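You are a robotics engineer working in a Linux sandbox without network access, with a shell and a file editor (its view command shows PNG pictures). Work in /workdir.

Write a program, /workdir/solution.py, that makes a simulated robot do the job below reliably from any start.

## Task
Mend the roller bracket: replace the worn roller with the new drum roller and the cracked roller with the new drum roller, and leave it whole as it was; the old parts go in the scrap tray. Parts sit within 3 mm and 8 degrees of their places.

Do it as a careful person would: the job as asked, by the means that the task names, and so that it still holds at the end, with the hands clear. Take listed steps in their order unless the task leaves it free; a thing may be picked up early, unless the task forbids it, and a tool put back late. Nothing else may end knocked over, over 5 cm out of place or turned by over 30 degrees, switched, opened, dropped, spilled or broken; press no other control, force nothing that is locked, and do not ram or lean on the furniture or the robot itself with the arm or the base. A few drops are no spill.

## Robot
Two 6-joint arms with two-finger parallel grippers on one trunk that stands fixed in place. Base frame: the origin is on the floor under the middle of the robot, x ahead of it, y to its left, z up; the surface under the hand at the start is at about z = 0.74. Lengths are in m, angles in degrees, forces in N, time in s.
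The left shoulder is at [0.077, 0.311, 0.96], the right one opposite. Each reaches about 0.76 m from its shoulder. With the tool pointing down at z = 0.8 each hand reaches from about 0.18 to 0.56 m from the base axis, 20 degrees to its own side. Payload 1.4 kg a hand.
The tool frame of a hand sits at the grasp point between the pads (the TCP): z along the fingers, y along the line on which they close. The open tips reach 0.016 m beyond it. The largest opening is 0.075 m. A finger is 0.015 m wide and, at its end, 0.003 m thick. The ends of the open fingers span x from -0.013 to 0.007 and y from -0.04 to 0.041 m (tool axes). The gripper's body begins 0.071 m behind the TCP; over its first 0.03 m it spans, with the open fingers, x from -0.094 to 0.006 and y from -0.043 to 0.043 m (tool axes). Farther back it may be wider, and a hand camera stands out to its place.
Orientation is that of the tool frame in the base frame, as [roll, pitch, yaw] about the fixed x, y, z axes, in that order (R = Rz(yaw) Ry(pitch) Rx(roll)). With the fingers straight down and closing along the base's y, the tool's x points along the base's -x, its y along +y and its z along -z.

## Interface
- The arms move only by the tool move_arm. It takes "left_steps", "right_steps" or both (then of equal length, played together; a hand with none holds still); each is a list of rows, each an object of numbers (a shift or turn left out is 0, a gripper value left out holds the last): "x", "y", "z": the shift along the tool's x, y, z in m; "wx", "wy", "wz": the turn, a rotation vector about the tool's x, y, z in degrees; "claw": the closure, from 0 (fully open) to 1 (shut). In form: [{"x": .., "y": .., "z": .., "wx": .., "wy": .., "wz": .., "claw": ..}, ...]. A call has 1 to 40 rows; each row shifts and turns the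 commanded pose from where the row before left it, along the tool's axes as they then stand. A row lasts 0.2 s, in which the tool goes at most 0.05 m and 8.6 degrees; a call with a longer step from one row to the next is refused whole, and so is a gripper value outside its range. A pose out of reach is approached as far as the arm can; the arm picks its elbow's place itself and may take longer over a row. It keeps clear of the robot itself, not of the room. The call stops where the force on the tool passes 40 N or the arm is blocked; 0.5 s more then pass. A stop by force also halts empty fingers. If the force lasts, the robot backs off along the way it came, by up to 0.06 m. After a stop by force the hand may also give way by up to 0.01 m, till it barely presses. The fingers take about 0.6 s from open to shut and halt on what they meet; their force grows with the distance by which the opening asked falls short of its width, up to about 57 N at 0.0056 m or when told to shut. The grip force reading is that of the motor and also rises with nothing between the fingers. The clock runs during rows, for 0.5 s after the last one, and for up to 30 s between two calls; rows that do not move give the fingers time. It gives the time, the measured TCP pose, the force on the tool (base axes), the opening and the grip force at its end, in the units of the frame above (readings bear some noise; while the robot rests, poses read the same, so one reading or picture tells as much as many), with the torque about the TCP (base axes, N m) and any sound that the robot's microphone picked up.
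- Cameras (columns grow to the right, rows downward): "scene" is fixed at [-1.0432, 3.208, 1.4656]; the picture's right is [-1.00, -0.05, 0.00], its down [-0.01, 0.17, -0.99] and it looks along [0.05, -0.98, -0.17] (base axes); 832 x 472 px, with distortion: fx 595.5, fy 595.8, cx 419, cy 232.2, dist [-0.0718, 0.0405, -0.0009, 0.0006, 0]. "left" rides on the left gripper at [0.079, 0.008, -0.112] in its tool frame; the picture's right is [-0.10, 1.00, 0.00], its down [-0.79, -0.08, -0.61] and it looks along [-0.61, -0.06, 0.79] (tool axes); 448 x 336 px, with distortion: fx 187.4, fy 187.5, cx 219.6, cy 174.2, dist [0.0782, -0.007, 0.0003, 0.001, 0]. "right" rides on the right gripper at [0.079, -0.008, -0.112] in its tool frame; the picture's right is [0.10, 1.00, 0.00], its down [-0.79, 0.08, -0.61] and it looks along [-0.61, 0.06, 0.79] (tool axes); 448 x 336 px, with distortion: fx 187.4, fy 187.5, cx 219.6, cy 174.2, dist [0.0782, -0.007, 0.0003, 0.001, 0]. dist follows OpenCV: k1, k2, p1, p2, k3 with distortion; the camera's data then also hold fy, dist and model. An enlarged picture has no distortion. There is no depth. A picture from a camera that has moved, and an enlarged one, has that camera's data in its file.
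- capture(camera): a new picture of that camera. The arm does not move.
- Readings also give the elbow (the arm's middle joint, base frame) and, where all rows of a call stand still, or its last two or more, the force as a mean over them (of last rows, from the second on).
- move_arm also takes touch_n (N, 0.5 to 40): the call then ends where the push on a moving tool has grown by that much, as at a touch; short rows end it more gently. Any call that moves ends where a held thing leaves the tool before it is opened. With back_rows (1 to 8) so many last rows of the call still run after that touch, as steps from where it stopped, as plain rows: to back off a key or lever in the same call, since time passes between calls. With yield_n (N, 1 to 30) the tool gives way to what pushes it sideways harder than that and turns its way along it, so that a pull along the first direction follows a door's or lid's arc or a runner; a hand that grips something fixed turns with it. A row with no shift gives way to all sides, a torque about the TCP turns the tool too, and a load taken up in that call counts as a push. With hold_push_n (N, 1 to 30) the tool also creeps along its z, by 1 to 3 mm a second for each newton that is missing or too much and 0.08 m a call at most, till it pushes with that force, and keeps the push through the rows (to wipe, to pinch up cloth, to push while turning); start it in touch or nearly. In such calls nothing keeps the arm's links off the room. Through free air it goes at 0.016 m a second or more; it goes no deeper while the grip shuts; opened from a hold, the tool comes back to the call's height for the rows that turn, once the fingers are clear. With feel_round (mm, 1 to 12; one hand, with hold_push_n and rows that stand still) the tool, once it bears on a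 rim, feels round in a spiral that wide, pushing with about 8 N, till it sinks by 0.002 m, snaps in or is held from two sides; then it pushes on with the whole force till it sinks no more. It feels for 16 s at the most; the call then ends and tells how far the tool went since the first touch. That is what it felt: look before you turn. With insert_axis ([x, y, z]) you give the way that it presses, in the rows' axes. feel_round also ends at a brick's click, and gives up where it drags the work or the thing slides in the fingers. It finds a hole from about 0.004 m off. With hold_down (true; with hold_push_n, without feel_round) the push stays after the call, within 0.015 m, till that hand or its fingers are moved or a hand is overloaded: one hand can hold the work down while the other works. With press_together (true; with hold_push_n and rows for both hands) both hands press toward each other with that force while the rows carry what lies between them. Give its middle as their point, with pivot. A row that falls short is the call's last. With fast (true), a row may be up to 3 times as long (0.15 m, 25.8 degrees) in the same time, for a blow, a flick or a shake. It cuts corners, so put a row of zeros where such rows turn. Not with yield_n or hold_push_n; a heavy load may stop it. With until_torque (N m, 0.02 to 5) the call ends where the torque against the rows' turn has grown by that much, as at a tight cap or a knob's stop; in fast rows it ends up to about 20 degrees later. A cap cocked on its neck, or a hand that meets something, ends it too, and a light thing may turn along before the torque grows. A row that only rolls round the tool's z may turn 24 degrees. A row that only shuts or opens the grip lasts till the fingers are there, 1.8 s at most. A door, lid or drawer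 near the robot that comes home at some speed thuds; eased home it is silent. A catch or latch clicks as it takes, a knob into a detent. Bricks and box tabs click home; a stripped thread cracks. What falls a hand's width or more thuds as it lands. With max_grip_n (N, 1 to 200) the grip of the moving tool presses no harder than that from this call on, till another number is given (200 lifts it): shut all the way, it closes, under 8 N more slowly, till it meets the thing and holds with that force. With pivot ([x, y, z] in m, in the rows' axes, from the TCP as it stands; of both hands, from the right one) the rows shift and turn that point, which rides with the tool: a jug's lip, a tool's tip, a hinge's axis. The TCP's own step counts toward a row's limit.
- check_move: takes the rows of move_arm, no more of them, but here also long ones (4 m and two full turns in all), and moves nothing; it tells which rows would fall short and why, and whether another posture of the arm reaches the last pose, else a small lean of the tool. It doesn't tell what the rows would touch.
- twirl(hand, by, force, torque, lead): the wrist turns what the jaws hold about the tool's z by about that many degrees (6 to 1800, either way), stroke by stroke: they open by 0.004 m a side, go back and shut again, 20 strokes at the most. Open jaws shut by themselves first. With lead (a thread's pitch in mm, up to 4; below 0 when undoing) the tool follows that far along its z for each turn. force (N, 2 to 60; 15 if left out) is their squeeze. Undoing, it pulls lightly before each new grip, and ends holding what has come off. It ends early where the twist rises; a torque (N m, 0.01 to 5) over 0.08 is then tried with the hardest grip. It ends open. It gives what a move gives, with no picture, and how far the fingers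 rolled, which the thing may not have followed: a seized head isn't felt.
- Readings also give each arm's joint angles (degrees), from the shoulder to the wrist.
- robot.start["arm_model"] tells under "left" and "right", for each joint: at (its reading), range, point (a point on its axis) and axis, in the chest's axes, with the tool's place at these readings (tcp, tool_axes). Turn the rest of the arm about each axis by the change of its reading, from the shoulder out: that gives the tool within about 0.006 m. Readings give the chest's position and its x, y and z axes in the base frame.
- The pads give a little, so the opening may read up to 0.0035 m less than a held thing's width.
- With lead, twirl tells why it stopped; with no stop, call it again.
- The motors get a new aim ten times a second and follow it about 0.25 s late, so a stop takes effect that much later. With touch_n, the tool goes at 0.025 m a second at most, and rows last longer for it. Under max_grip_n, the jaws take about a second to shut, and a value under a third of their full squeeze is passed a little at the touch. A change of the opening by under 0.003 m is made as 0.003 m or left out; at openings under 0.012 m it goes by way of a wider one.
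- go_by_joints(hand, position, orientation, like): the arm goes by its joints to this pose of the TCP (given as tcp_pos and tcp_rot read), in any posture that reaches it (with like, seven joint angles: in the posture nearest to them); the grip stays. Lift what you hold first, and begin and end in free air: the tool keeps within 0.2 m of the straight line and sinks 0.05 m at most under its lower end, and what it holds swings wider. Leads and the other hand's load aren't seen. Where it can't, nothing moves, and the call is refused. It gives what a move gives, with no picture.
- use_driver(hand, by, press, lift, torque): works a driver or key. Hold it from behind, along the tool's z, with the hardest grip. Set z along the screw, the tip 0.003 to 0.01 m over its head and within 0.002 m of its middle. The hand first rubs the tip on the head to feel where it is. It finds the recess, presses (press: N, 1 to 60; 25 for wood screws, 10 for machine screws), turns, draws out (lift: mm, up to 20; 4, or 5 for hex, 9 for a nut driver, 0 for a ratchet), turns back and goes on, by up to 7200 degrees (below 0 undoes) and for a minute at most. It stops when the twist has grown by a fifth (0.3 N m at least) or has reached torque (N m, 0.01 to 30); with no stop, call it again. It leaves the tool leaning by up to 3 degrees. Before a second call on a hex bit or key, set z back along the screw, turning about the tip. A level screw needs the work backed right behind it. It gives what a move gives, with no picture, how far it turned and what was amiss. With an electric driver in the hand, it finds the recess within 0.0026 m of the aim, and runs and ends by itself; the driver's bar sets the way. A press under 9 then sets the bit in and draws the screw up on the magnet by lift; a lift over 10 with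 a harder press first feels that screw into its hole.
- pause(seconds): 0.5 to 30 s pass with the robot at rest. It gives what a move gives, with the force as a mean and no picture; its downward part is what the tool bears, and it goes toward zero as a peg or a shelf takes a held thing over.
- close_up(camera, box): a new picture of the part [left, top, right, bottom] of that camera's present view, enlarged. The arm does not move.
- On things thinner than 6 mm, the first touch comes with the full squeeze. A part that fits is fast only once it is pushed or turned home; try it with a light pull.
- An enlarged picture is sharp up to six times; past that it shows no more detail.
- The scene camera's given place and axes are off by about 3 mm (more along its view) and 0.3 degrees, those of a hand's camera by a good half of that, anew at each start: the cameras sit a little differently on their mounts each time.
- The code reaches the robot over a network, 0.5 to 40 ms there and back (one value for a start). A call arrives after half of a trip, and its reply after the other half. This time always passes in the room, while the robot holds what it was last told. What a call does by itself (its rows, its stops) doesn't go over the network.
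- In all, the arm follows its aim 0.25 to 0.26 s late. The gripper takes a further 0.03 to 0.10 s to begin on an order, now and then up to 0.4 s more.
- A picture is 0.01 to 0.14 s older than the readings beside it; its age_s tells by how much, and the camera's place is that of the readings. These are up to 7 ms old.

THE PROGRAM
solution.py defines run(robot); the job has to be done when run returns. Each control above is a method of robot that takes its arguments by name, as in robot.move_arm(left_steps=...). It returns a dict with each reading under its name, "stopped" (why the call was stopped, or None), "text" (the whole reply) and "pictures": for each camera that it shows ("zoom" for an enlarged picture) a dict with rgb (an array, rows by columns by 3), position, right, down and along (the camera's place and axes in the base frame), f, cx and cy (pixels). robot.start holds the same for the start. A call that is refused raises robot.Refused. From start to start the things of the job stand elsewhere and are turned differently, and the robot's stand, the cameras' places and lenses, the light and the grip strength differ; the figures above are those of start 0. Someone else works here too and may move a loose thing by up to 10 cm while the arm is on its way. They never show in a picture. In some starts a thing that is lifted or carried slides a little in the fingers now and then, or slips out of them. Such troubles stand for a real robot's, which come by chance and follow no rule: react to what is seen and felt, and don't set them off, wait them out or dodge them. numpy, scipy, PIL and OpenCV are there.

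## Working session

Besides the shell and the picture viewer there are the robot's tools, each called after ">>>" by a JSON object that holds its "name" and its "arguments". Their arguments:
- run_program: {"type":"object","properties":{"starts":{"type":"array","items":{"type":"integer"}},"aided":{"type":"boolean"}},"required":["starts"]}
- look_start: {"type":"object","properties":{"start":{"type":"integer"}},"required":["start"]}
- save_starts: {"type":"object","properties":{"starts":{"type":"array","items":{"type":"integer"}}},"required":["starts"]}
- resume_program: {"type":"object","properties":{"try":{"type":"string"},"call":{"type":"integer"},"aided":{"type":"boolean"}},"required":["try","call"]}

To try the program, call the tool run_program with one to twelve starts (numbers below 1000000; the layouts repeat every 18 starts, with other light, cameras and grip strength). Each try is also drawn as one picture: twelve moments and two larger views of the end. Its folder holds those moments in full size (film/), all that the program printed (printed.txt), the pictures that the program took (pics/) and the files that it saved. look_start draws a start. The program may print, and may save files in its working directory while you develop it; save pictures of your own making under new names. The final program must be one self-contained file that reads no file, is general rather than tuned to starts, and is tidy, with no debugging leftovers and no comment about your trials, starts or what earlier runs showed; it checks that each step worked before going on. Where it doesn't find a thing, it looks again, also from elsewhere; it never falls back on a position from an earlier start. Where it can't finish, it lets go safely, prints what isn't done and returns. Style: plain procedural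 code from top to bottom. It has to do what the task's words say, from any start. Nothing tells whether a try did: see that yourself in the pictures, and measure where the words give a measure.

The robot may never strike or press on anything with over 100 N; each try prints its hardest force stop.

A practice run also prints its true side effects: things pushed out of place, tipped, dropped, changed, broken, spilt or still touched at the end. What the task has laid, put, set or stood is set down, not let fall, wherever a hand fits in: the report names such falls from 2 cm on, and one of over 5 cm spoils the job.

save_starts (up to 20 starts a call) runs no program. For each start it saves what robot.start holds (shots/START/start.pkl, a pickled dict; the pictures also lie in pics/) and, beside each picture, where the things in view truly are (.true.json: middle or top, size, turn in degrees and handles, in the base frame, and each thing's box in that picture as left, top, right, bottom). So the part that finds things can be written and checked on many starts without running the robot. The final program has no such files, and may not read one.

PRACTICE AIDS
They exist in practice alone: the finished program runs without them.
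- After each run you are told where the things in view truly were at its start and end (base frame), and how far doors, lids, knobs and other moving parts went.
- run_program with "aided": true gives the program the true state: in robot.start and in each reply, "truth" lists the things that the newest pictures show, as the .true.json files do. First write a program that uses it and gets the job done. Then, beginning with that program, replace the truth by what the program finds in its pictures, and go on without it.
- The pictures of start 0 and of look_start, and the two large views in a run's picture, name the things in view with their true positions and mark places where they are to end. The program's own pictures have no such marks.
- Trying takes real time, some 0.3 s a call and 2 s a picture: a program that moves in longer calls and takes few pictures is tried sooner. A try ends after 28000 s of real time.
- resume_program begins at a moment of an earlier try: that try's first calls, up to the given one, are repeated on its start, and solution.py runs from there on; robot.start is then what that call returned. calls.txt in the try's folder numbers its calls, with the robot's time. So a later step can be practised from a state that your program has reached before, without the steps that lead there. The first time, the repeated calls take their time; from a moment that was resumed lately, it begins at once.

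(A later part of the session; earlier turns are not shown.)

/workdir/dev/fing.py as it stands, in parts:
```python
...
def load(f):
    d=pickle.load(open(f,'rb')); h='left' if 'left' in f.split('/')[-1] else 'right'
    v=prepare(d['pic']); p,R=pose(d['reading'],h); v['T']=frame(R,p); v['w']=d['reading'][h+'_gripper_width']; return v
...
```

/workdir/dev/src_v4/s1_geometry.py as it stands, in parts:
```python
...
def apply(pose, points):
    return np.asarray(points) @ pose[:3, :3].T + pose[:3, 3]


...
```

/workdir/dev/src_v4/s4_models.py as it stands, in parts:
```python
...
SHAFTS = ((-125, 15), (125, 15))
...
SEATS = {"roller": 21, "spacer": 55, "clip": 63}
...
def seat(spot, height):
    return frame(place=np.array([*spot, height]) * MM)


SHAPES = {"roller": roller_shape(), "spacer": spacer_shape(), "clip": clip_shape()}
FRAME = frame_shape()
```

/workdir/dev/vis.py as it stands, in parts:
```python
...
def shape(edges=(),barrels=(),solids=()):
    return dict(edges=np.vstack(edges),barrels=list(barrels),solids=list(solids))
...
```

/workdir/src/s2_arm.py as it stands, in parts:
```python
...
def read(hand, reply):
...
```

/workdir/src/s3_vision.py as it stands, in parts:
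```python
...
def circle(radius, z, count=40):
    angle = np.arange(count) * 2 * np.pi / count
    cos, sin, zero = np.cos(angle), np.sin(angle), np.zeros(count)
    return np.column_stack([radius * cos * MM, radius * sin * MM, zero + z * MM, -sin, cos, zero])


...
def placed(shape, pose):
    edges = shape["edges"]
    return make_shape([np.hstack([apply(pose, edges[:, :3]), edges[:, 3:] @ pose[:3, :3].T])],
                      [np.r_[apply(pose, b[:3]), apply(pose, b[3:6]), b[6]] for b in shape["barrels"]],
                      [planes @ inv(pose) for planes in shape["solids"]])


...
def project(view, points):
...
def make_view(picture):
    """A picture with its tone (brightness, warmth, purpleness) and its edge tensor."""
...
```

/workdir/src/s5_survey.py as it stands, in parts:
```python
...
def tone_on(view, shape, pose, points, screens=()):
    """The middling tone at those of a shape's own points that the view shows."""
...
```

```bash
cd /workdir && cat src/s5*.py src/s6*.py
```

```text
# ------------------------------------------------------------------------------------ finding

GRID = 0.005
CELLS = np.stack(np.meshgrid(np.arange(0.1, 0.85, GRID), np.arange(-0.6, 0.7, GRID), indexing="ij"), -1)
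TRAY_SIZE = np.array([0.21, 0.15])
TRAY_RIM = 0.03
TRAY_FLOOR = 0.004
# Where the left hand looks from (x, y, z, yaw, lean); the right hand mirrors it.
SURVEYS = (((0.33, 0.3, 0.98, 0, 0), (0.46, 0.3, 1.0, 0, 14), (0.35, 0.12, 1.02, -10, 11), (0.33, 0.08, 0.97, -20, 0)),
           ((0.42, 0.42, 0.94, 15, 10), (0.52, 0.3, 0.93, 0, 18), (0.48, 0.15, 0.94, -20, 15), (0.4, 0.02, 0.96, -35, 10)))


def bracket_shape(world):
    """The bracket with the parts that are on its shafts."""
    return joined([FRAME] + [placed(SHAPES[part["kind"]], part["on_bracket"])
                             for part in world["parts"] if part["on_bracket"] is not None])


def best_fit(view, shape, starts, leeway, screens, sigmas=(4, 2.5, 1.7, 1.2)):
    fits = [fit(view, shape, start, start, leeway, screens, sigmas) for start in starts]
    return max(fits, key=lambda entry: entry[1], default=(None, 0.0))


def calibrate_mount(hand, view):
    """Find from the fingertips, if they show well, where the camera really sits."""
    shape, tool = finger_shape(view["width"]), view["tool"]
    starts = [tool @ frame(place=(x * MM, y * MM, 0)) for x in (-3, 0, 3) for y in (-3, 0, 3)]
    pose, score = best_fit(view, shape, starts, (3, 3, 3, 0.01, 0.01, 0.01), (), (5, 4, 3, 2, 1.5, 1.2))
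    if score > SEEN:
        hand["mount"] = (inv(tool) @ pose)[:3, 3]


def search_bracket(world, view, yaws):
    """The bracket's best pose in a whole picture, wherever on the table it stands."""
    shape = bracket_shape(world)
    starts = [upright((x, y, TABLE), yaw) for x in (0.35, 0.5) for y in (-0.05, 0.1, 0.25) for yaw in yaws]
    return best_fit(view, shape, sweep(view, shape, starts, 0.08, 5, 8), (30, 30, 20, 4, 4, 8),
                    view["screens"], (5, 4, 3, 2, 1.5, 1.2))


def refind_bracket(world, view, reach=0.05):
    shape, pose = bracket_shape(world), world["bracket"]
    starts = [pose @ upright(yaw=yaw) for yaw in (-5, 0, 5)]
    return best_fit(view, shape, sweep(view, shape, starts, reach, 5, 4), (20, 20, 15, 4, 4, 6),
                    view["screens"], (5, 4, 3, 2, 1.5, 1.2))


def calibrate_hands(world, sightings):
    """Solve for the bracket's place and each hand's tilt and shift from sightings of it."""
    hands = world["hands"]

    def errors(x):
        bracket = upright((x[0], x[1], TABLE), x[2])
        out = [x[3:] / np.tile([0.006] * 3 + [0.05] * 3, 2)]
        for hand, view, pose in sightings:
            own = x[3:9] if hand is hands[0] else x[9:]
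            seen = advanced(view["read"], own) @ inv(view["tool"]) @ pose
            out.append(gap(seen, bracket) / ([0.002] * 3 + [0.008] * 3))
        return np.concatenate(out)

    start = np.r_[world["bracket"][:2, 3], yaw_of(world["bracket"]), np.zeros(12)]
    x = least_squares(errors, start, loss="soft_l1", x_scale="jac").x
    world["bracket"] = upright((x[0], x[1], TABLE), x[2])
    for hand, own in zip(hands, (x[3:9], x[9:])):
        hand["shift"], hand["tilt"] = own[:3], spin(own[3:])


def top_view(view, height, screens=()):
    """The view's tone over the table's cells at this height, and which of the cells it shows."""
    points, eye = np.dstack([CELLS, np.full(CELLS.shape[:2], height)]), view["frame"][:3, 3]
    pixels = project(view, points).astype(np.float32)
    shown = cv2.remap(open_pixels(view), pixels[..., 0], pixels[..., 1], cv2.INTER_NEAREST) > 0
    shown &= ((points - eye) @ view["frame"][:3, 2] > 0.05) & (norm(points - eye, axis=2) < 2.6 * (eye[2] - TABLE))
    shown[shown] = ~hidden(points[shown], eye, screens, 0.004)
    return cv2.remap(view["tone"], pixels[..., 0], pixels[..., 1], cv2.INTER_LINEAR), shown


def wood_tone(view):
    """The tone of the bare table in this view: the commonest among the warm ones."""
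    tone, shown = top_view(view, TABLE)
    tones = tone[shown]
    warm = tones[(tones[:, 1] > 0.2) & (tones[:, 2] < 0.3)]
    return np.median(warm if len(warm) > 20 else view["tone"].reshape(-1, 3), axis=0)


def is_bare(off):
    """Whether a tone that differs so from the table's is that of bare table."""
    return (np.abs(off[..., 1]) < 0.36) & (np.abs(off[..., 2]) < 0.13) & (off[..., 0] > -0.7)


def is_red(tone):
    return (tone[..., 2] > 0.3) & (tone[..., 1] > 0.6)


def search_tray(views, least, old=None, screens=()):
    """The pose of the red scrap tray, x along its length, if that share of it shows; else None.
    Where the views leave it open, the pose stays near the old one."""
    votes = np.zeros(CELLS.shape[:2], np.float32)
    for view in views:
        tone, shown = map(np.array, zip(*(top_view(view, TABLE + share * TRAY_RIM, screens) for share in (0.3, 0.95))))
        votes += 1.0 * (shown & is_red(tone)).all(0) - (shown & is_bare(tone - wood_tone(view))).any(0)
    offsets = np.stack(np.meshgrid(*[np.arange(-27, 28) * GRID] * 2, indexing="ij"), -1)
    best, pose = least, None
    for yaw in np.arange(-90, 90, 2) + (0 if old is None else yaw_of(old)):
        out = (np.abs(offsets @ upright(yaw=yaw)[:2, :2]) - TRAY_SIZE / 2).max(-1)
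        inside = np.clip(0.5 - out / GRID, 0, 1).astype(np.float32)
        score = cv2.filter2D(np.sign(votes), -1, inside, borderType=cv2.BORDER_CONSTANT) / inside.sum()
        if old is not None:
            score -= 0.4 * norm(CELLS - old[:2, 3], axis=2) + 0.001 * abs(yaw - yaw_of(old))
        if score.max() > best:
            best = score.max()
            pose = upright((*CELLS[np.unravel_index(score.argmax(), score.shape)], TABLE), yaw)
    return pose


def bare_table(views):
    """For each cell, how far it is to anything that was not seen to be bare table."""
    votes = np.zeros(CELLS.shape[:2])
    for view in views:
        tone, shown = top_view(view, TABLE)
        votes += shown * np.where(is_bare(tone - wood_tone(view)), 1, -1)
    bare = cv2.medianBlur((votes > 0).astype(np.uint8), 3)
    return cv2.distanceTransform(np.pad(bare, 1), cv2.DIST_L2, 5)[1:-1, 1:-1] * GRID


def tone_on(view, shape, pose, points, screens=()):
    """The middling tone at those of a shape's own points that the view shows."""
    points = np.asarray(points)[:, :3]
    eye = view["frame"][:3, 3]
    shown = ~hidden(points, apply(inv(pose), eye), shape["solids"], -0.0005)
    shown &= ~hidden(apply(pose, points), eye, [*view["screens"], *screens], 0.001)
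    if not shown.any():
        return np.full(3, np.nan)
    pixels = project(view, apply(pose, points[shown])).astype(np.float32)[None]
    return np.median(cv2.remap(view["tone"], pixels[..., 0], pixels[..., 1], cv2.INTER_LINEAR)[0], axis=0)


def is_blue(view, pose):
    """Whether the roller at pose has the blue hub of a new one."""
    return tone_on(view, SHAPES["roller"], pose, circle(9, 34, 16))[1] < -0.3


def is_scrapped(view, pose, screens):
    """Whether the roller at pose has the red of the scrap tray round its foot."""
    return is_red(tone_on(view, SHAPES["roller"], pose, circle(33, 0), screens))


def search_spares(views):
    """The poses of the new rollers that these whole pictures show, the surest first."""
    shape = SHAPES["roller"]
    found = []
    for view in views:
        tone, shown = top_view(view, TABLE + 0.03)
        blue = CELLS[shown & (tone[..., 1] < -0.3)]
        tiles = np.unique(np.round(blue / 0.06), axis=0) * 0.06
        starts = [upright((x, y, TABLE + TRAY_FLOOR)) for x, y in tiles]
        for start in sweep(view, shape, starts, 0.035, 3, 6):
            pose, score = fit(view, shape, start, start, (10, 10, 3, 1, 1, 0.1), view["screens"], (2, 1.5, 1.2))
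            tyre = tone_on(view, shape, pose, circle(25, 27, 16))
            hub = tone_on(view, shape, pose, circle(9, 34, 16))
            if score > 0.9 * SEEN and is_blue(view, pose) and tyre[1] > hub[1] + 0.3:
                found.append((score, pose))
    spares = []
    for _, pose in sorted(found, key=lambda entry: -entry[0]):
        if all(norm(pose[:2, 3] - other[:2, 3]) > 0.05 for other in spares):
            spares.append(pose)
    return spares


def look_over(hand, stances):
    """Whole pictures of the table from these stances on the hand's own side."""
    views, side = [], hand["side"]
    for x, y, z, yaw, lean in stances:
        with suppress(Trouble):
            glide(hand, [stance((x, side * y, z), side * yaw, lean)], 0.04, 8)
        if not hand["mount"].any():
            calibrate_mount(hand, take_view(hand, where(hand)[:3, 3], 0.055))
        views.append((hand, take_view(hand)))
    glide(hand, [resting_pose(hand)], 0.04, 8)
    return views


def take_stock(world, views):
    """Fill the world with what the pictures show.  Tells what is still missing, if anything."""
    for hand, view in views:
        aim_view(hand, view)
    pose, score = None, 0
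    for _, view in sorted(views, key=lambda entry: abs(entry[1]["frame"][1, 3])):
        if score < 0.5:
            pose, score = max((pose, score), search_bracket(world, view, range(0, 360, 8)),
                              key=lambda entry: entry[1])
    if score < 1.1 * SEEN:
        return "the bracket"
    world["bracket"] = upright((*pose[:2, 3], TABLE), yaw_of(pose))
    sightings = []
    for hand, view in views:
        pose, score = refind_bracket(world, view)
        if score > SEEN and len(seen_edges(view, bracket_shape(world), pose, view["screens"])[0]) > 400:
            sightings.append((hand, view, pose))
    calibrate_hands(world, sightings)

    views = [aim_view(hand, view) for hand, view in views]
    world["bare"] = bare_table(views)
    world["tray"] = search_tray(views, 0.5)
    spares = search_spares(views)[:len(SHAFTS)]
    if world["tray"] is None:
        return "the scrap tray"
    if len(spares) < len(SHAFTS):
        return "a new roller"
    world["parts"] += [make_part("new roller", upright((*pose[:2, 3], TABLE + TRAY_FLOOR))) for pose in spares]
    return None


def survey(world):
    """Look over the table with both hands, from more places if something is not found."""
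    views = []
    for hand in world["hands"]:
        with suppress(Trouble):
            glide(hand, [resting_pose(hand)], 0.04, 8)
    for stances in SURVEYS:
        for hand in world["hands"]:
            views += look_over(hand, stances)
        missing = take_stock(world, views)
        if missing is None:
            return
    raise Trouble(f"{missing} was not found")


# ------------------------------------------------------------------------------------ planning

# By kind, in mm: radius, height, width in the jaws, opening to come in with, and where the lowest
# fingertip corners go: above the part's underside and short of its axis.
SIZES = {"roller": dict(radius=29, height=34, width=58, opening=75, above=9, short=5),
         "spacer": dict(radius=12.5, height=7, width=24.6, opening=44, above=1, short=3.5),
         "clip": dict(radius=17, height=9, width=26.5, opening=46, above=2, short=3.5),
         "pulley": dict(radius=25, height=34, width=50, opening=68, above=14, short=4)}
LEANS = (15, 20, 25, 30, 35, 40)
STAND = 0.152   # how far ahead the robot's own stand reaches
HOLD = 32       # N with which the bracket is best held down
RELAY = 4       # the strain that is worth passing a part from hand to hand


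def make_part(name, pose=None, shaft=None):
    kind = name.split()[-1]
    part = dict(name=name, kind=kind, pose=pose, shaft=shaft, on_bracket=None, scrapped=False, known={})
    part.update({key: value * MM for key, value in SIZES[kind].items()})
    if shaft is not None:
        part["on_bracket"] = seat(SHAFTS[shaft], SEATS[kind])
    return part


def pose_of(world, part):
    return part["pose"] if part["on_bracket"] is None else world["bracket"] @ part["on_bracket"]


def loose_parts(world):
    return [part for part in world["parts"] if part["on_bracket"] is None and part["pose"] is not None]


def obstacles(world, spare=None):
    """What stands on the table as upright posts (x, y, radius, top), but for those at spare."""
    posts = []
    if world["bracket"] is not None:
        own = [(x, 61, 4, 22) for x in range(-170, 171, 17)] + [(x, 5, 55, 5) for x in range(-120, 121, 40)]
        own += [(*IDLER, 25, 50), (*IDLER, 17, SHAFT_TOP)] + [(*spot, 6, SHAFT_TOP) for spot in SHAFTS]
        posts += [(*apply(world["bracket"], (x * MM, y * MM, 0))[:2], radius * MM, TABLE + top * MM)
                  for x, y, radius, top in own]
    if world["tray"] is not None:
        for along in np.linspace(-0.5, 0.5, 11):
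            for spot in ((along, 0.5), (along, -0.5), (0.5, along), (-0.5, along)):
                posts.append((*apply(world["tray"], (*(TRAY_SIZE * spot), 0))[:2], 0.003, TABLE + TRAY_RIM))
    for part in world["parts"]:
        pose = pose_of(world, part)
        if pose is not None:
            posts.append((*pose[:2, 3], part["radius"], pose[2, 3] + part["height"]))
    posts = np.reshape(posts, (-1, 4))
    if spare is None:
        return posts
    return posts[(norm(posts[:, :2] - spare[:2], axis=1) > 0.004) & (posts[:, 3] > min(spare[2], TABLE + PLATE) + MM)]


def floor_at(world, spot):
    """The height of what a loose thing at this spot lies on."""
    x, y, _ = apply(inv(world["bracket"]), (*spot[:2], TABLE)) / MM
    if abs(x) < 170 and -62 + 0.23 * max(0, abs(x) - 60) < y < 60:
        return TABLE + PLATE
    in_tray = np.all(np.abs(apply(inv(world["tray"]), (*spot[:2], TABLE))[:2]) < TRAY_SIZE / 2)
    return TABLE + TRAY_FLOOR * in_tray


def hand_balls(pose, width):
    """The hand as balls (x, y, z, radius): the fingers first, then body, wrist and camera."""
    half = width / MM / 2
    balls = [(x, side * (half + y), z, radius) for side in (1, -1)
             for x, y, z, radius in ((-1, 1, 10, 6), (-8, 3, -4, 13), (-16, 6, -26, 21), (-26, 10, -52, 28))]
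    balls += [(-20, 0, -92, 42), (-62, 0, -92, 42), (-44, 0, -150, 42), (-44, 0, -205, 45),
              (35, 0, -118, 26), (86, 0, -121, 32)]
    balls = np.array(balls) * MM
    return np.column_stack([apply(pose, balls[:, :3]), balls[:, 3]])


def clearance(balls, posts):
    """The least gap between the balls and the posts."""
    aside = norm(balls[:, None, :2] - posts[:, :2], axis=2) - posts[:, 2]
    above = balls[:, None, 2] - posts[:, 3]
    return np.min(np.hypot(np.maximum(aside, 0), np.maximum(above, 0)) - balls[:, 3:], initial=1)


def off_stand(pose):
    """How far a hand that is commanded to pose keeps from the robot's own stand."""
    balls = hand_balls(pose, OPENING + 0.03)
    return (balls[:, 0] - balls[:, 3]).min() - STAND


def posture(hand, pose):
    """The joint angles with which the hand works at pose, and whether they get there."""
    reach = pose[:2, 3] - hand["points"][0, :2]
    return inverse(hand, as_read(hand, pose), np.array([-np.degrees(np.arctan2(reach[1], reach[0])), 35, 95, 35, 90, 0]))


def hardest_push(hand, joints, most):
    """The hardest push down, up to most, whose command stays clear of the robot's stand."""
    for force in np.arange(most, 0, -1):
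        if off_stand(forward(hand, joints + push_lead(hand, joints, -force * UP))[0]) > 0:
            return force
    return 0


def holding_push(hand, joints):
    """The push with which the hand holds the bracket down."""
    return hardest_push(hand, joints, min(HOLD, lasting_push(hand, joints)))


def strain(hand, pose, width, posts, rise=0.06):
    """How awkward it is for the hand to work at pose and to rise from it: infinite if it can't."""
    balls = hand_balls(pose, width)
    room = min(clearance(balls, posts), off_stand(as_read(hand, pose)), (balls[8:, 2] - balls[8:, 3]).min() - TABLE)
    if room < 0.002:
        return np.inf
    cost = 0.0
    for height in (0, rise):
        joints, reached = posture(hand, raised(pose, height))
        margin = np.minimum(joints - hand["range"][:, 0], hand["range"][:, 1] - joints).min()
        if not reached or margin < 5:
            return np.inf
        cost = max(cost, (max(0, 76 - joints[2]) / 10) ** 2 + (max(0, 15 - margin) / 6) ** 2)
    return cost + (max(0, 0.022 - room) / 0.007) ** 2 + ((joints[4] - 90) / 14) ** 2 + (joints[5] / 70) ** 2


def grip_on(part, heading, lean):
    """The tool's pose in the part's frame.  A clip is taken by one corner and the side opposite."""
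    aside = 0.0038 * (1 if round(heading) % 120 == 0 else -1) if part["kind"] == "clip" else 0
    return stance(apply(upright(yaw=heading), (-part["short"], aside, part["above"])), heading, lean)


def best_way(world, hand, part, ways):
    """Of these ways (the part's pose, the grip on it) the least awkward, after its strain."""
    best = (np.inf, None, None)
    for pose, grip in ways:
        tool = pose @ grip
        reach = tool[:2, 3] - hand["points"][0, :2]
        if -tool[:2, 0] @ reach > 0.35 * norm(reach):
            cost = strain(hand, tool, part["opening"], obstacles(world, pose[:3, 3]))
            if cost < best[0]:
                best = (cost, pose, grip)
    return best


def best_grip(world, hand, part, pose, lean):
    step = 60 if part["kind"] == "clip" else 10
    return best_way(world, hand, part, [(pose, grip_on(part, heading, lean)) for heading in range(0, 360, step)])


def best_setting(world, hand, part, grip, target):
    """The best turn for a part in this grip at target.  On a shaft a clip keeps the target's turn."""
    step = 120 if part["kind"] == "clip" and target[2, 3] > TABLE + 0.01 else 10
    return best_way(world, hand, part, [(target @ upright(yaw=yaw), grip) for yaw in range(0, 360, step)])


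def plan_grip(world, hand, part, target=None):
    """The strain and the grip that serve best for taking the part and setting it at target."""
    pose = pose_of(world, part)
    step = 60 if part["kind"] == "clip" else 360
    best = (np.inf, None)
    for lean in LEANS:
        for heading in range(0, 360, step):
            if part["kind"] == "clip":
                cost, _, grip = best_way(world, hand, part, [(pose, grip_on(part, heading, lean))])
            else:
                cost, _, grip = best_grip(world, hand, part, pose, lean)
            cost += ((lean - 20) / 9) ** 2
            if cost < best[0] and target is not None:
                cost += best_setting(world, hand, part, grip, target)[0]
            if cost < best[0]:
                best = (cost, grip)
    return best


def plan_steadying(world, helper, pulley, other):
    """The grip on the idler pulley that holds it down best and leaves room for the hand at other."""
    theirs = np.vstack([hand_balls(raised(other, height), 0.046) for height in (0, 0.04, 0.08)])
    best = (np.inf, None)
    for lean in LEANS:
        for heading in range(0, 360, 10):
            cost, pose, grip = best_way(world, helper, pulley, [(pose_of(world, pulley), grip_on(pulley, heading, lean))])
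            if grip is not None:
                ours = hand_balls(pose @ grip, pulley["opening"])
                room = np.min(norm(ours[:, None, :3] - theirs[:, :3], axis=2) - ours[:, 3:] - theirs[:, 3])
                cost += (max(0, 0.04 - room) / 0.009) ** 2 + ((lean - 20) / 16) ** 2
                cost += ((HOLD - holding_push(helper, posture(helper, pose @ grip)[0])) / 5) ** 2
                if cost < best[0]:
                    best = (cost, grip)
    if best[1] is None:
        raise Trouble("the other hand cannot reach the bracket to hold it down")
    return best[1]


def ease(world, hand, part, pose):
    """The least strain with which the hand can take the part at pose."""
    return min(best_grip(world, hand, part, pose, lean)[0] + ((lean - 20) / 9) ** 2 for lean in LEANS[1::2])


def plan_route(world, part, target):
    """The hand that takes the part, its grip, and whether it has to pass the part on to the other."""
    hands = world["hands"]
    if part["kind"] == "clip" and part["on_bracket"] is not None:
        aside = (pose_of(world, part) - world["bracket"] @ seat(IDLER, 0))[1, 3]
        hands = [hand for hand in hands if hand["side"] * aside >= 0]
    routes = [(*plan_grip(world, hand, part, target), hand, False) for hand in hands]
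    if target is not None and min(route[0] for route in routes) > RELAY:
        for hand in hands:
            cost, grip = plan_grip(world, hand, part)
            if grip is not None:
                cost += RELAY + ease(world, hand["other"], part, target)
                routes.append((cost, grip, hand, True))
    cost, grip, hand, relay = min(routes, key=lambda route: route[0])
    if cost == np.inf:
        raise Trouble(f"the {part['name']} or its place is out of reach")
    return hand, grip, relay


def best_spot(world, hand, spots, costs, then=None):
    """The best pose for the held part among these spots, for this hand and for the hand then."""
    part = hand["held"]
    best = (np.inf, None)
    for index in np.argsort(costs)[:120]:
        if costs[index] < best[0]:
            target = upright(spots[index])
            cost, pose, _ = best_setting(world, hand, part, part["grip"], target)
            if then is not None and cost + costs[index] < best[0]:
                cost += ease(world, then, part, target)
            if cost + costs[index] < best[0]:
                best = (cost + costs[index], pose)
    if best[1] is None:
        raise Trouble(f"there is no free place for the {part['name']}")
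    return best[1]


def room_at(world, spots, spare=None):
    posts = obstacles(world, spare)
    return (norm(spots[:, None, :2] - posts[:, :2], axis=2) - posts[:, 2]).min(1)


def spot_on_table(world, hand, then=None):
    """Where on bare table the hand best lays its part, for itself or for the hand then."""
    part = hand["held"]
    spots = CELLS[::4, ::4][world["bare"][::4, ::4] > part["radius"] + 0.02]
    spots = spots[room_at(world, spots) > part["opening"] / 2 + 0.022]
    costs = norm(spots - where(hand)[:2, 3], axis=1) / 0.1 + (np.maximum(STAND + 0.18 - spots[:, 0], 0) / 0.03) ** 2
    if then is not None:
        costs += sum(np.maximum(norm(spots - each["points"][0, :2], axis=1) - 0.48, 0) / 0.03
                     for each in (hand, then))
    return best_spot(world, hand, np.column_stack([spots, np.full(len(spots), TABLE)]), costs, then)


def tray_spots(world, part):
    """The spots in the scrap tray where the roller fits, and how poor each is.  The first roller
    leaves the near end to the second."""
    spots = apply(world["tray"], [(x * MM, y * MM, TRAY_FLOOR) for x in range(-60, 61, 10) for y in (-24, -12, 0, 12, 24)])
    room = room_at(world, spots, None if part["pose"] is None else part["pose"][:3, 3])
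    if room.max() <= 0.038:
        raise Trouble("the scrap tray is full")
    costs = np.maximum(0.065 - room, 0) / 0.006
    if not any(other["scrapped"] for other in world["parts"]):
        costs += (np.maximum(world["tray"][0, 3] + 0.04 - spots[:, 0], 0) / 0.012) ** 2
    return spots[room > 0.038], costs[room > 0.038]


def spot_in_tray(world, hand):
    return best_spot(world, hand, *tray_spots(world, hand["held"]))


def travel(world, hand, goal):
    """Go to goal by way of the lowest level at which the hand and its load clear everything."""
    start, posts = where(hand), obstacles(world)
    ends = [start, goal]
    level = min(start[2, 3], goal[2, 3])
    for _ in range(20):
        ends = [raised(pose, max(0, level - pose[2, 3])) for pose in (start, goal)]
        room = 1
        for share in np.linspace(0, 1, 16)[1:-1]:
            pose = advanced(ends[0], gap(ends[1], ends[0]) * share)
            balls = hand_balls(pose, hand["width"])
            if hand["held"] is not None:
                part = hand["held"]
                balls = np.vstack([balls, [*apply(pose @ inv(part["grip"]), UP * part["height"] / 2),
                                           1.1 * part["radius"]]])
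            room = min(room, clearance(balls, posts))
        if room > 0.014:
            break
        level += 0.01
    way = [pose for pose, end in zip(ends, (start, goal)) if pose[2, 3] > end[2, 3] + 0.001]
    glide(hand, way + [goal])


def park(world, hand):
    if norm(gap(resting_pose(hand), where(hand))[:3]) > 0.04:
        travel(world, hand, resting_pose(hand))
```

```bash
cd /workdir && cat dev/lib.py dev/ed.py; cat > dev/t_onshaft.py <<'E'
import glob,re,pickle,sys
sys.path.insert(0,'dev')
src=''.join(open(f).read() for f in sorted(glob.glob('src/s[1-9]*.py')))
exec(src)
rows=[]
for d in sorted(glob.glob('runs/03[0-9]_*')):
    part=None; last=None
    for l in open(d+'/printed.txt'):
        m=re.match(r'# (advance|recover) (.*?) (aside|tray|0|1|True|False) call',l)
        if m: part=m.group(2); who=m.group(1)
        m=re.match(r'\s+v(\d+) bracket ([\d.]+)',l)
        if m: last=float(m.group(2))
        m=re.match(r'\s+v(\d+) onshaft ([\d.]+)',l)
        if m:
            n=int(m.group(1)); s=float(m.group(2))
            D=pickle.load(open(f'{d}/v{n:03d}_bracket.pkl','rb')); v=make_view(D['view']); kind=part.split()[-1]
            c=np.array(v['rgb'].shape[1::-1])/2
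            sh=min((0,1),key=lambda i:norm(project(v,apply(D['pose']@seat(SHAFTS[i],35),np.zeros(3)))-c))
            pose=D['pose']@seat(SHAFTS[sh],SEATS[kind])
            pts={'spacer':circle(10,7),'clip':circle(6.8,8.42),'roller':circle(24,27)}[kind]
            t=tone_on(v,SHAPES[kind],pose,pts); p=tone_on(v,FRAME,D['pose'],apply(seat(SHAFTS[sh],0),circle(36,5)[:,:3]),placed(SHAPES['roller'],D['pose']@seat(SHAFTS[sh],21))['solids'])
            rows.append((kind,s,last,who,d[5:],n,np.round(t,2),np.round(p,2)))
for k in('spacer','clip','roller'):
    R=sorted([r for r in rows if r[0]==k],key=lambda r:r[1])
    neg=[r for r in R if r[1]<0.5]; pos=[r for r in R if r[1]>=0.5]
    print(k,len(neg),len(pos))
    for r in neg[-6:]+pos[:5]: print('  ',*r[1:])
    T=np.array([r[6] for r in pos]); print('  pos tone',T.min(0),T.max(0),'ratio',min(r[1]/r[2] for r in pos))
    T=np.array([r[6] for r in neg]); print('  neg tone',np.nanmin(T,0),np.nanmax(T,0),'ratio',max(r[1]/r[2] for r in neg))
E
python3 dev/t_onshaft.py
```

```text
import pickle,glob,time,sys
exec(''.join(open(f).read() for f in sorted(glob.glob('/workdir/src/s[1-9]*.py'))))
np.set_printoptions(suppress=True,precision=2,linewidth=200)
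LAY=pickle.load(open('/workdir/dev/layouts.pkl','rb'))
def overlay(v,items,sc=2,screens=None):
    im=cv2.resize(v['rgb'],None,fx=sc,fy=sc,interpolation=cv2.INTER_CUBIC)
    im=(255*(im/255.)**0.8).astype(np.uint8)
    for (sh,T),col in zip(items,[(0,255,0),(255,0,255),(255,255,0),(0,255,255)]*3):
        _,uv,n=seen_edges(v,sh,T,v['screens'] if screens is None else screens)
        for u in uv: cv2.circle(im,tuple(np.round(((u+0.5)*sc-0.5)*8).astype(int)),6,col,-1,cv2.LINE_AA,3)
    return im
def sheet(ims,cols,name='/tmp/m1.png',size=None):
    if size: ims=[cv2.resize(i,None,fx=size/i.shape[1],fy=size/i.shape[1],interpolation=cv2.INTER_AREA) for i in ims]
    h=max(i.shape[0] for i in ims);w=max(i.shape[1] for i in ims)
    W=np.zeros((h*((len(ims)+cols-1)//cols),w*cols,3),np.uint8)
    for k,i in enumerate(ims): W[h*(k//cols):h*(k//cols)+i.shape[0],w*(k%cols):w*(k%cols)+i.shape[1]]=i
    cv2.imwrite(name,W[...,::-1])
def load_survey(d):
    S=pickle.load(open(d+'/survey.pkl','rb'))
    class R: start=S['start']
    H={n:make_hand(R,n) for n in('left','right')}
    V={n:[] for n in H}
    for n,v in S['views']: V[n].append(aim_view(H[n],make_view(v)))
    return H,V,LAY[int(d.split('start')[1])%18]
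def sub(path, old, new, count=1):
    path='/workdir/src/'+path
    s=open(path).read()
    assert s.count(old)>=1, (path, old[:70])
    open(path,'w').write(s.replace(old,new,count))
def setfn(path, name, text):
    """replace a whole top-level function"""
    import re
    path='/workdir/src/'+path
    s=open(path).read()
    m=re.search(r'^def '+name+r'\(.*?(?=^\S|\Z)', s, re.S|re.M)
    i=m.start(); m2=re.search(r'\n\n\n(?=\S)|\n*\Z', s[i:]); j=i+m2.start()
    open(path,'w').write(s[:i]+text.strip('\n')+s[j:])
G,A,V,M,S,P,H,J=['s1_geometry.py','s2_arm.py','s3_vision.py','s4_models.py','s5_survey.py','s6_plan.py','s7_handle.py','s8_job.py']
spacer 4 34
   0.33 0.62 recover 033_start59 318 [ 4.23  0.8  -0.04] [5.11 0.24 0.01]
   0.39 0.61 recover 033_start51 193 [ 4.05 -0.94  0.02] [4.47 0.08 0.  ]
   0.4 0.58 recover 033_start54 289 [ 4.5  -1.12 -0.03] [ 4.9   0.13 -0.02]
   0.43 0.65 recover 033_start58 236 [ 4.3  -1.13 -0.02] [ 4.78  0.03 -0.03]
   0.59 0.75 advance 030_start44 422 [ 4.4   1.53 -0.42] [4.93 0.16 0.01]
   0.6 0.65 advance 030_start46 233 [ 4.31  1.48 -0.45] [ 4.77  0.1  -0.02]
   0.6 0.72 advance 032_start52 422 [ 4.25  1.44 -0.47] [ 4.56  0.05 -0.05]
   0.61 0.64 advance 032_start51 201 [ 4.38  1.51 -0.42] [ 4.86  0.16 -0.01]
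   0.61 0.64 advance 032_start55 256 [ 4.39  1.59 -0.49] [ 4.82  0.24 -0.07]
  pos tone [ 4.13  1.29 -0.49] [ 4.68  1.69 -0.39] ratio 0.7866666666666666
  neg tone [ 4.05 -1.13 -0.04] [4.5  0.8  0.02] ratio 0.6896551724137931
clip 19 43
   0.26 0.53 recover 033_start59 68 [ 4.6   1.02 -0.2 ] [ 5.03  0.09 -0.01]
   0.27 0.6 recover 033_start61 226 [ 4.42  1.14 -0.25] [ 4.88  0.24 -0.04]
   0.28 0.59 recover 033_start60 284 [ 4.24  1.2  -0.3 ] [ 4.85  0.18 -0.04]
   0.28 0.58 recover 033_start60 316 [ 4.26  1.25 -0.32] [ 4.87  0.18 -0.05]
   0.28 0.59 recover 033_start61 257 [ 4.4   1.29 -0.3 ] [ 4.9   0.23 -0.04]
   0.29 0.51 recover 033_start54 68 [ 4.45  1.13 -0.24] [ 4.89  0.14 -0.02]
   0.63 0.61 advance 030_start48 316 [ 4.94  0.29 -0.11] [ 4.66  0.12 -0.04]
   0.64 0.62 advance 030_start46 551 [ 5.08  0.28 -0.08] [ 5.04  0.08 -0.01]
   0.65 0.62 advance 030_start48 292 [ 5.01  0.28 -0.1 ] [ 4.71  0.12 -0.04]
   0.65 0.62 advance 030_start48 304 [ 4.97  0.29 -0.1 ] [ 4.68  0.12 -0.04]
   0.68 0.63 advance 032_start51 237 [ 5.04  0.31 -0.06] [ 4.82  0.15 -0.  ]
  pos tone [ 4.8   0.18 -0.12] [ 5.45  0.46 -0.03] ratio 1.0133333333333334
  neg tone [ 4.06  0.18 -0.41] [ 5.48  1.4  -0.04] ratio 0.5686274509803921
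roller 8 38
   0.08 0.38 recover 033_start51 688 [4.6  0.11 0.01] [4.8  0.12 0.01]
   0.09 0.41 recover 033_start51 463 [4.36 0.13 0.  ] [ 4.44  0.16 -0.01]
   0.09 0.38 recover 033_start51 624 [4.62 0.11 0.01] [4.81 0.12 0.01]
   0.1 0.48 recover 033_start58 140 [ 4.39  0.06 -0.  ] [ 4.92  0.07 -0.02]
   0.13 0.48 recover 033_start60 167 [ 4.6   0.63 -0.1 ] [ 4.62  0.22 -0.07]
   0.16 0.61 recover 033_start51 122 [ 4.55  0.28 -0.  ] [0. 0. 0.]
   0.59 0.62 advance 030_start44 392 [3.96 0.26 0.03] [4.56 0.25 0.03]
   0.6 0.64 advance 032_start51 160 [3.94 0.16 0.01] [ 4.81  0.16 -0.01]
   0.6 0.65 advance 033_start51 169 [ 3.87  0.16 -0.  ] [ 4.75  0.17 -0.01]
   0.61 0.64 advance 033_start54 464 [ 4.    0.13 -0.01] [ 4.83  0.1  -0.01]
   0.63 0.66 advance 030_start46 468 [3.82 0.1  0.  ] [ 4.99  0.09 -0.01]
  pos tone [ 3.68 -0.09 -0.07] [4.86 0.46 0.04] ratio 0.8749999999999999
  neg tone [ 4.36  0.06 -0.1 ] [4.63 0.63 0.01] ratio 0.27083333333333337
```

```bash
cd /workdir && cat src/s1*.py src/s2*.py; ls runs/033_start47/film
```

```text
"""Mend the roller bracket with two arms.

Each outer shaft carries a roller, a spacer and a push-fit clip.  Shaft by shaft the clip and the
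spacer are taken off and laid on the table, the old roller goes to the scrap tray, a new roller
goes on, and the spacer and the clip go back.  Things are found by fitting edge models of them to
the pictures of the hand cameras, afresh before every grip and every fit.

Poses are 4 x 4 matrices in metres.  The sizes of the models are in millimetres.
"""
from contextlib import suppress

import cv2
import numpy as np
from numpy.linalg import inv, norm
from scipy.optimize import least_squares
from scipy.spatial import ConvexHull
from scipy.spatial.transform import Rotation

MM = 0.001
TABLE = 0.74
UP = np.array([0.0, 0.0, 1.0])


class Trouble(Exception):
    """A step of the job that could not be done."""


# ------------------------------------------------------------------------------------ geometry

def unit(vector):
    return vector / (norm(vector) + 1e-12)


def frame(rotation=np.eye(3), place=(0, 0, 0)):
    pose = np.eye(4)
    pose[:3, :3] = rotation
    pose[:3, 3] = place
    return pose


def spin(vector):
    """The rotation matrix of a rotation vector in radians."""
    return cv2.Rodrigues(np.array(vector, float))[0]


def spin_vector(rotation):
    return cv2.Rodrigues(np.array(rotation, float))[0].ravel()


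def upright(place=(0, 0, 0), yaw=0.0):
    return frame(spin(UP * np.radians(yaw)), place)


def bearing(yaw):
    """The level direction at this yaw."""
    return upright(yaw=yaw)[:3, 0]


def yaw_of(pose):
    return np.degrees(np.arctan2(pose[1, 0], pose[0, 0]))


def wrapped(angle, period=360):
    return (angle + period / 2) % period - period / 2


def raised(pose, height, axis=UP):
    return frame(place=np.asarray(axis) * height) @ pose


def apply(pose, points):
    return np.asarray(points) @ pose[:3, :3].T + pose[:3, 3]


def gap(to, start):
    """The shift and the rotation vector, in base axes, that lead from start to the pose to."""
    return np.concatenate([to[:3, 3] - start[:3, 3], spin_vector(to[:3, :3] @ start[:3, :3].T)])


def advanced(pose, step):
    return frame(spin(step[3:]) @ pose[:3, :3], pose[:3, 3] + step[:3])


def turned_about(pose, vector, pivot):
    rotation = spin(vector)
    return frame(rotation, pivot - rotation @ pivot) @ pose


# ------------------------------------------------------------------------------------ the arms
# The joints are springs with friction.  Moves are planned joint by joint, with the lead that
# friction needs, and then sent as rows.  A hand's "tilt" and "shift" turn its readings into the
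# pose that its camera shows it to have.

JOINTS = [0, 1, 3, 4, 5, 6]
STIFFNESS = np.array([80, 80, 80, 10, 10, 10])              # N m per radian
FRICTION = np.array([0.4, 1.0, 1.0, 1.25, 1.05, 0.78])      # degrees of lead before a joint moves
LONGEST_LEAD = 0.2                                          # of the command over a tool that pushes
STRAIGHTEST = 28                                            # degrees that the elbow always stays bent
OPENING = 0.075
TIP = np.array([4, 0, 16]) * MM                             # between the lowest fingertip corners


def make_hand(robot, name):
    start = robot.start
    model = start["arm_model"][name]
    chest = frame(np.array(start["chest axes"]).T, start["chest position"])
    axes = np.array(model["axis"])[JOINTS] @ chest[:3, :3].T
    tool = Rotation.from_matrix(np.array(model["tool_axes"]).T).as_matrix()
    hand = dict(robot=robot, name=name, side=1 if name == "left" else -1,
                at=np.array(model["at"])[JOINTS], range=np.array(model["range"])[JOINTS],
                axes=axes / norm(axes, axis=1)[:, None],
                points=apply(chest, np.array(model["point"])[JOINTS]),
                tool=chest @ frame(tool, model["tcp"]),
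                sag=np.array([0, -0.25, -0.1, -0.1, 0, 0]),
                lead=LONGEST_LEAD, tilt=np.eye(3), shift=np.zeros(3), mount=np.zeros(3), held=None, heard="")
    hand["range"][2, 0] = STRAIGHTEST
    read(hand, start)
    hand["aim"] = hand["pose"]
    hand["camera"] = dict(start["pictures"][name])
    hand["camera"]["in_tool"] = inv(hand["pose"]) @ camera_frame(hand["camera"])
    return hand


def forward(hand, joints):
    """The tool's pose and the Jacobian at these joint angles."""
    pose = np.eye(4)
    axes, points = [], []
    for axis, point, angle in zip(hand["axes"], hand["points"], np.radians(joints - hand["at"])):
        axes.append(pose[:3, :3] @ axis)
        points.append(apply(pose, point))
        pose = pose @ turned_about(np.eye(4), axis * angle, point)
    pose = pose @ hand["tool"]
    return pose, np.vstack([np.cross(axes, pose[:3, 3] - points).T, np.transpose(axes)])


def inverse(hand, pose, joints):
    """Joint angles near the given ones that put the tool at pose, and whether they get there."""
    low, high = hand["range"].T
    for _ in range(25):
        now, jacobian = forward(hand, joints)
        error = gap(pose, now)
        if np.abs(error).max() < 3e-5:
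            return joints, True
        step = np.degrees(np.linalg.solve(jacobian.T @ jacobian + 1e-5 * np.eye(6),
                                          jacobian.T @ error))
        joints = np.clip(joints + step * min(1, 20 / np.abs(step).max()), low, high)
    return joints, False


def ask(hand, control, /, **arguments):
    """Work one of the robot's controls, and take in what it tells of both hands."""
    try:
        reply = getattr(hand["robot"], control)(**arguments)
    except hand["robot"].Refused as refusal:
        raise Trouble(f"{control} was refused ({refusal})") from refusal
    if "time" in reply:
        read(hand, reply)
        read(hand["other"], reply)
    return reply


def read(hand, reply):
    name = hand["name"]
    rotation = Rotation.from_euler("xyz", reply[name + "_tcp_rot"], degrees=True).as_matrix()
    hand["pose"] = frame(rotation, reply[name + "_tcp_pos"])
    hand["joints"] = inverse(hand, hand["pose"], np.array(reply[name + "_joint angles"])[JOINTS])[0]
    hand["width"] = reply[name + "_gripper_width"]
    hand["heard"] += str(reply.get("heard", ""))
    hand["reply"] = reply


def where(hand):
    """Where the tool truly is."""
    return frame(hand["tilt"] @ hand["pose"][:3, :3], hand["pose"][:3, 3] + hand["shift"])


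def as_read(hand, pose):
    """What the readings say when the tool truly is at pose."""
    return frame(hand["tilt"].T @ pose[:3, :3], pose[:3, 3] - hand["shift"])


def stance(tip, yaw, lean):
    """The tool pose with the fingertips at tip, pointing down and by lean towards yaw."""
    rotation = (spin(UP * np.radians(yaw)) @ spin([0, -np.radians(lean), 0])
                @ np.diag([-1.0, 1.0, -1.0]))
    return frame(rotation, np.asarray(tip) - rotation @ TIP)


def resting_pose(hand):
    return stance((0.28, hand["side"] * 0.47, 0.97), hand["side"] * -10, 10)


def friction(joints):
    return FRICTION + [0, 1.15 * np.sin(np.radians(max(joints[1], 0))), 0, 0, 0, 0]


def push_lead(hand, joints, force):
    """The lead in each joint with which the tool pushes with this force (N, base axes)."""
    return np.degrees(force @ hand["tilt"] @ forward(hand, joints)[1][:3] / STIFFNESS)


def drive(hand, aims, rest=1, claw=None):
    """Send the arm through these joint aims."""
    rows = []
    for joints in aims:
        pose = forward(hand, np.clip(joints, hand["range"][:, 0] + 0.3, hand["range"][:, 1] - 0.3))[0]
        step = gap(pose, hand["aim"])
        count = int(max(norm(step[:3]) / 0.049, np.degrees(norm(step[3:])) / 8.5)) + 1
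        for _ in range(count):
            own = step.reshape(2, 3) @ hand["aim"][:3, :3] / count
            rows.append(dict(zip(("x", "y", "z", "wx", "wy", "wz"),
                                 map(float, [*own[0], *np.degrees(own[1])]))))
            hand["aim"] = advanced(hand["aim"], step / count)
    rows += [{"x": 0.0} for _ in range(rest)]
    if claw is not None:
        rows[0]["claw"] = float(claw)
    for first in range(0, len(rows), 40):
        reply = ask(hand, "move_arm", **{hand["name"] + "_steps": rows[first:first + 40]})
        if reply["stopped"]:
            hand["other"]["aim"] = hand["other"]["pose"]
            hand["lead"] = max(0.85 * hand["lead"], 0.6 * LONGEST_LEAD)
        why = reply["stopped"] or next((reply[key] for key in reply if "out of reach" in key), None)
        if why:
            reset_aim(hand)
            raise Trouble(f"the {hand['name']} arm did not get there: {why}")


def reset_aim(hand):
    """Command the pose that the hand has: a move that ends early leaves the command unsure."""
    name, reply = hand["name"], hand["reply"]
    hand["aim"] = hand["pose"]
    with suppress(Trouble):
        ask(hand, "go_by_joints", hand=name, position=list(reply[name + "_tcp_pos"]),
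            orientation=list(reply[name + "_tcp_rot"]), like=list(reply[name + "_joint angles"]))


def glide(hand, goals, step=0.025, turn=6.0, free=True, pushes=None):
    """Move in straight lines through the goals, on the way to each with its push, if there are
    any.  In free air the arm's sag is learnt on the way."""
    joints, start = hand["joints"], hand["pose"]
    travel = np.zeros(6)
    aims = []
    for goal, push in zip(goals, pushes or np.zeros((len(goals), 3))):
        way = gap(as_read(hand, goal), start)
        count = int(max(norm(way[:3]) / step, np.degrees(norm(way[3:])) / turn)) + 1
        for index in range(1, count + 1):
            reached = inverse(hand, advanced(start, way * index / count), joints)[0]
            change = reached - joints
            travel = np.where(change * travel > 0, travel + change, change)
            joints = reached
            aims.append(joints + hand["sag"] + push_lead(hand, joints, push)
                        + np.clip(travel / 0.15, -1, 1) * friction(joints))
        start = advanced(start, way)
    drive(hand, aims)
    if free:
        short = joints - hand["joints"]
        if np.any(np.abs(short) > friction(joints) + 1):
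            hand["aim"] = forward(hand, aims[-1] - short)[0]
        else:
            hand["sag"] += 0.25 * np.clip(short, -0.6, 0.6) * (np.abs(travel) > 0.8)


def settle(hand, goal, within, point=TIP, tries=8):
    """Nudge the joints till a point of the tool is within (sideways, in height) of its goal."""
    goal = as_read(hand, goal)
    weight = 1 / np.array([within[0], within[0], within[1], *np.radians([1.2, 1.2, 2.0])])
    extra = np.zeros(6)
    for _ in range(tries):
        joints = hand["joints"]
        error = np.concatenate([apply(goal, point) - apply(hand["pose"], point),
                                gap(goal, hand["pose"])[3:]]) * weight
        if max(norm(error[:2]), abs(error[2]), norm(error[3:])) < 1:
            return True
        jacobian = forward(hand, joints)[1]
        jacobian[:3] += np.cross(jacobian[3:].T, hand["pose"][:3, :3] @ point).T
        jacobian *= np.radians(1) * weight[:, None]
        reluctance = np.diag([12, 12, 12, 1, 1, 0.5])
        change = np.linalg.solve(jacobian.T @ jacobian + reluctance * 0.3, jacobian.T @ error)
        size = np.abs(change)
        way = np.sign(change) * (size * norm(jacobian, axis=0) > 0.35)
        lead = friction(joints) + np.minimum(size, 1.8 * size - 0.3) + extra
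        drive(hand, [joints + hand["sag"] + way * lead], rest=2)
        gain = (hand["joints"] - joints) * way
        extra += np.abs(way) * np.where(gain < 0.4 * size, 0.12, np.where(gain > 1.5 * size, -0.12, 0))
    return False


def bear(hand, joints, forces, rest=2):
    """From these joint angles push straight up (N; below 0 down) with each force in turn."""
    drive(hand, [joints + hand["sag"] + push_lead(hand, joints, UP * force) for force in forces], rest)


def lasting_push(hand, joints):
    """The hardest upright push on which a call may end without the arm counting as blocked."""
    return hand["lead"] / norm(forward(hand, joints)[1][:3] @ np.radians(push_lead(hand, joints, UP)))


def tug(hand, joints, force):
    """Push straight up (N; below 0 down) for a moment and ease off.  Gives the push that is left."""
    limit = 0.45 * lasting_push(hand, joints)
    left = np.clip(force, -limit, limit)
    ramp = np.linspace(left, force, 1 + int(np.ceil(abs(force - left) / 5)))
    bear(hand, joints, [*ramp, force, *ramp[::-1]], rest=1)
    return left


def jaws(hand, opening):
    """Let the arm go slack where it is and set the fingers."""
    drive(hand, [hand["joints"] + hand["sag"]], rest=5, claw=1 - min(opening / OPENING, 1))


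def touch_down(hand, goal, deepest):
    """Lower the tool along the upright line through goal till it meets something."""
    glide(hand, [goal], 0.003, free=False)
    while where(hand)[2, 3] > goal[2, 3] - deepest:
        height = where(hand)[2, 3]
        glide(hand, [raised(goal, height - 0.006 - goal[2, 3])], 0.003, free=False)
        if height - where(hand)[2, 3] < 0.002:
            return True
    return False


00_0s.png
01_24s.png
02_71s.png
03_97s.png
04_140s.png
05_189s.png
06_275s.png
07_343s.png
08_474s.png
09_584s.png
10_760s.png
11_842s.png
```

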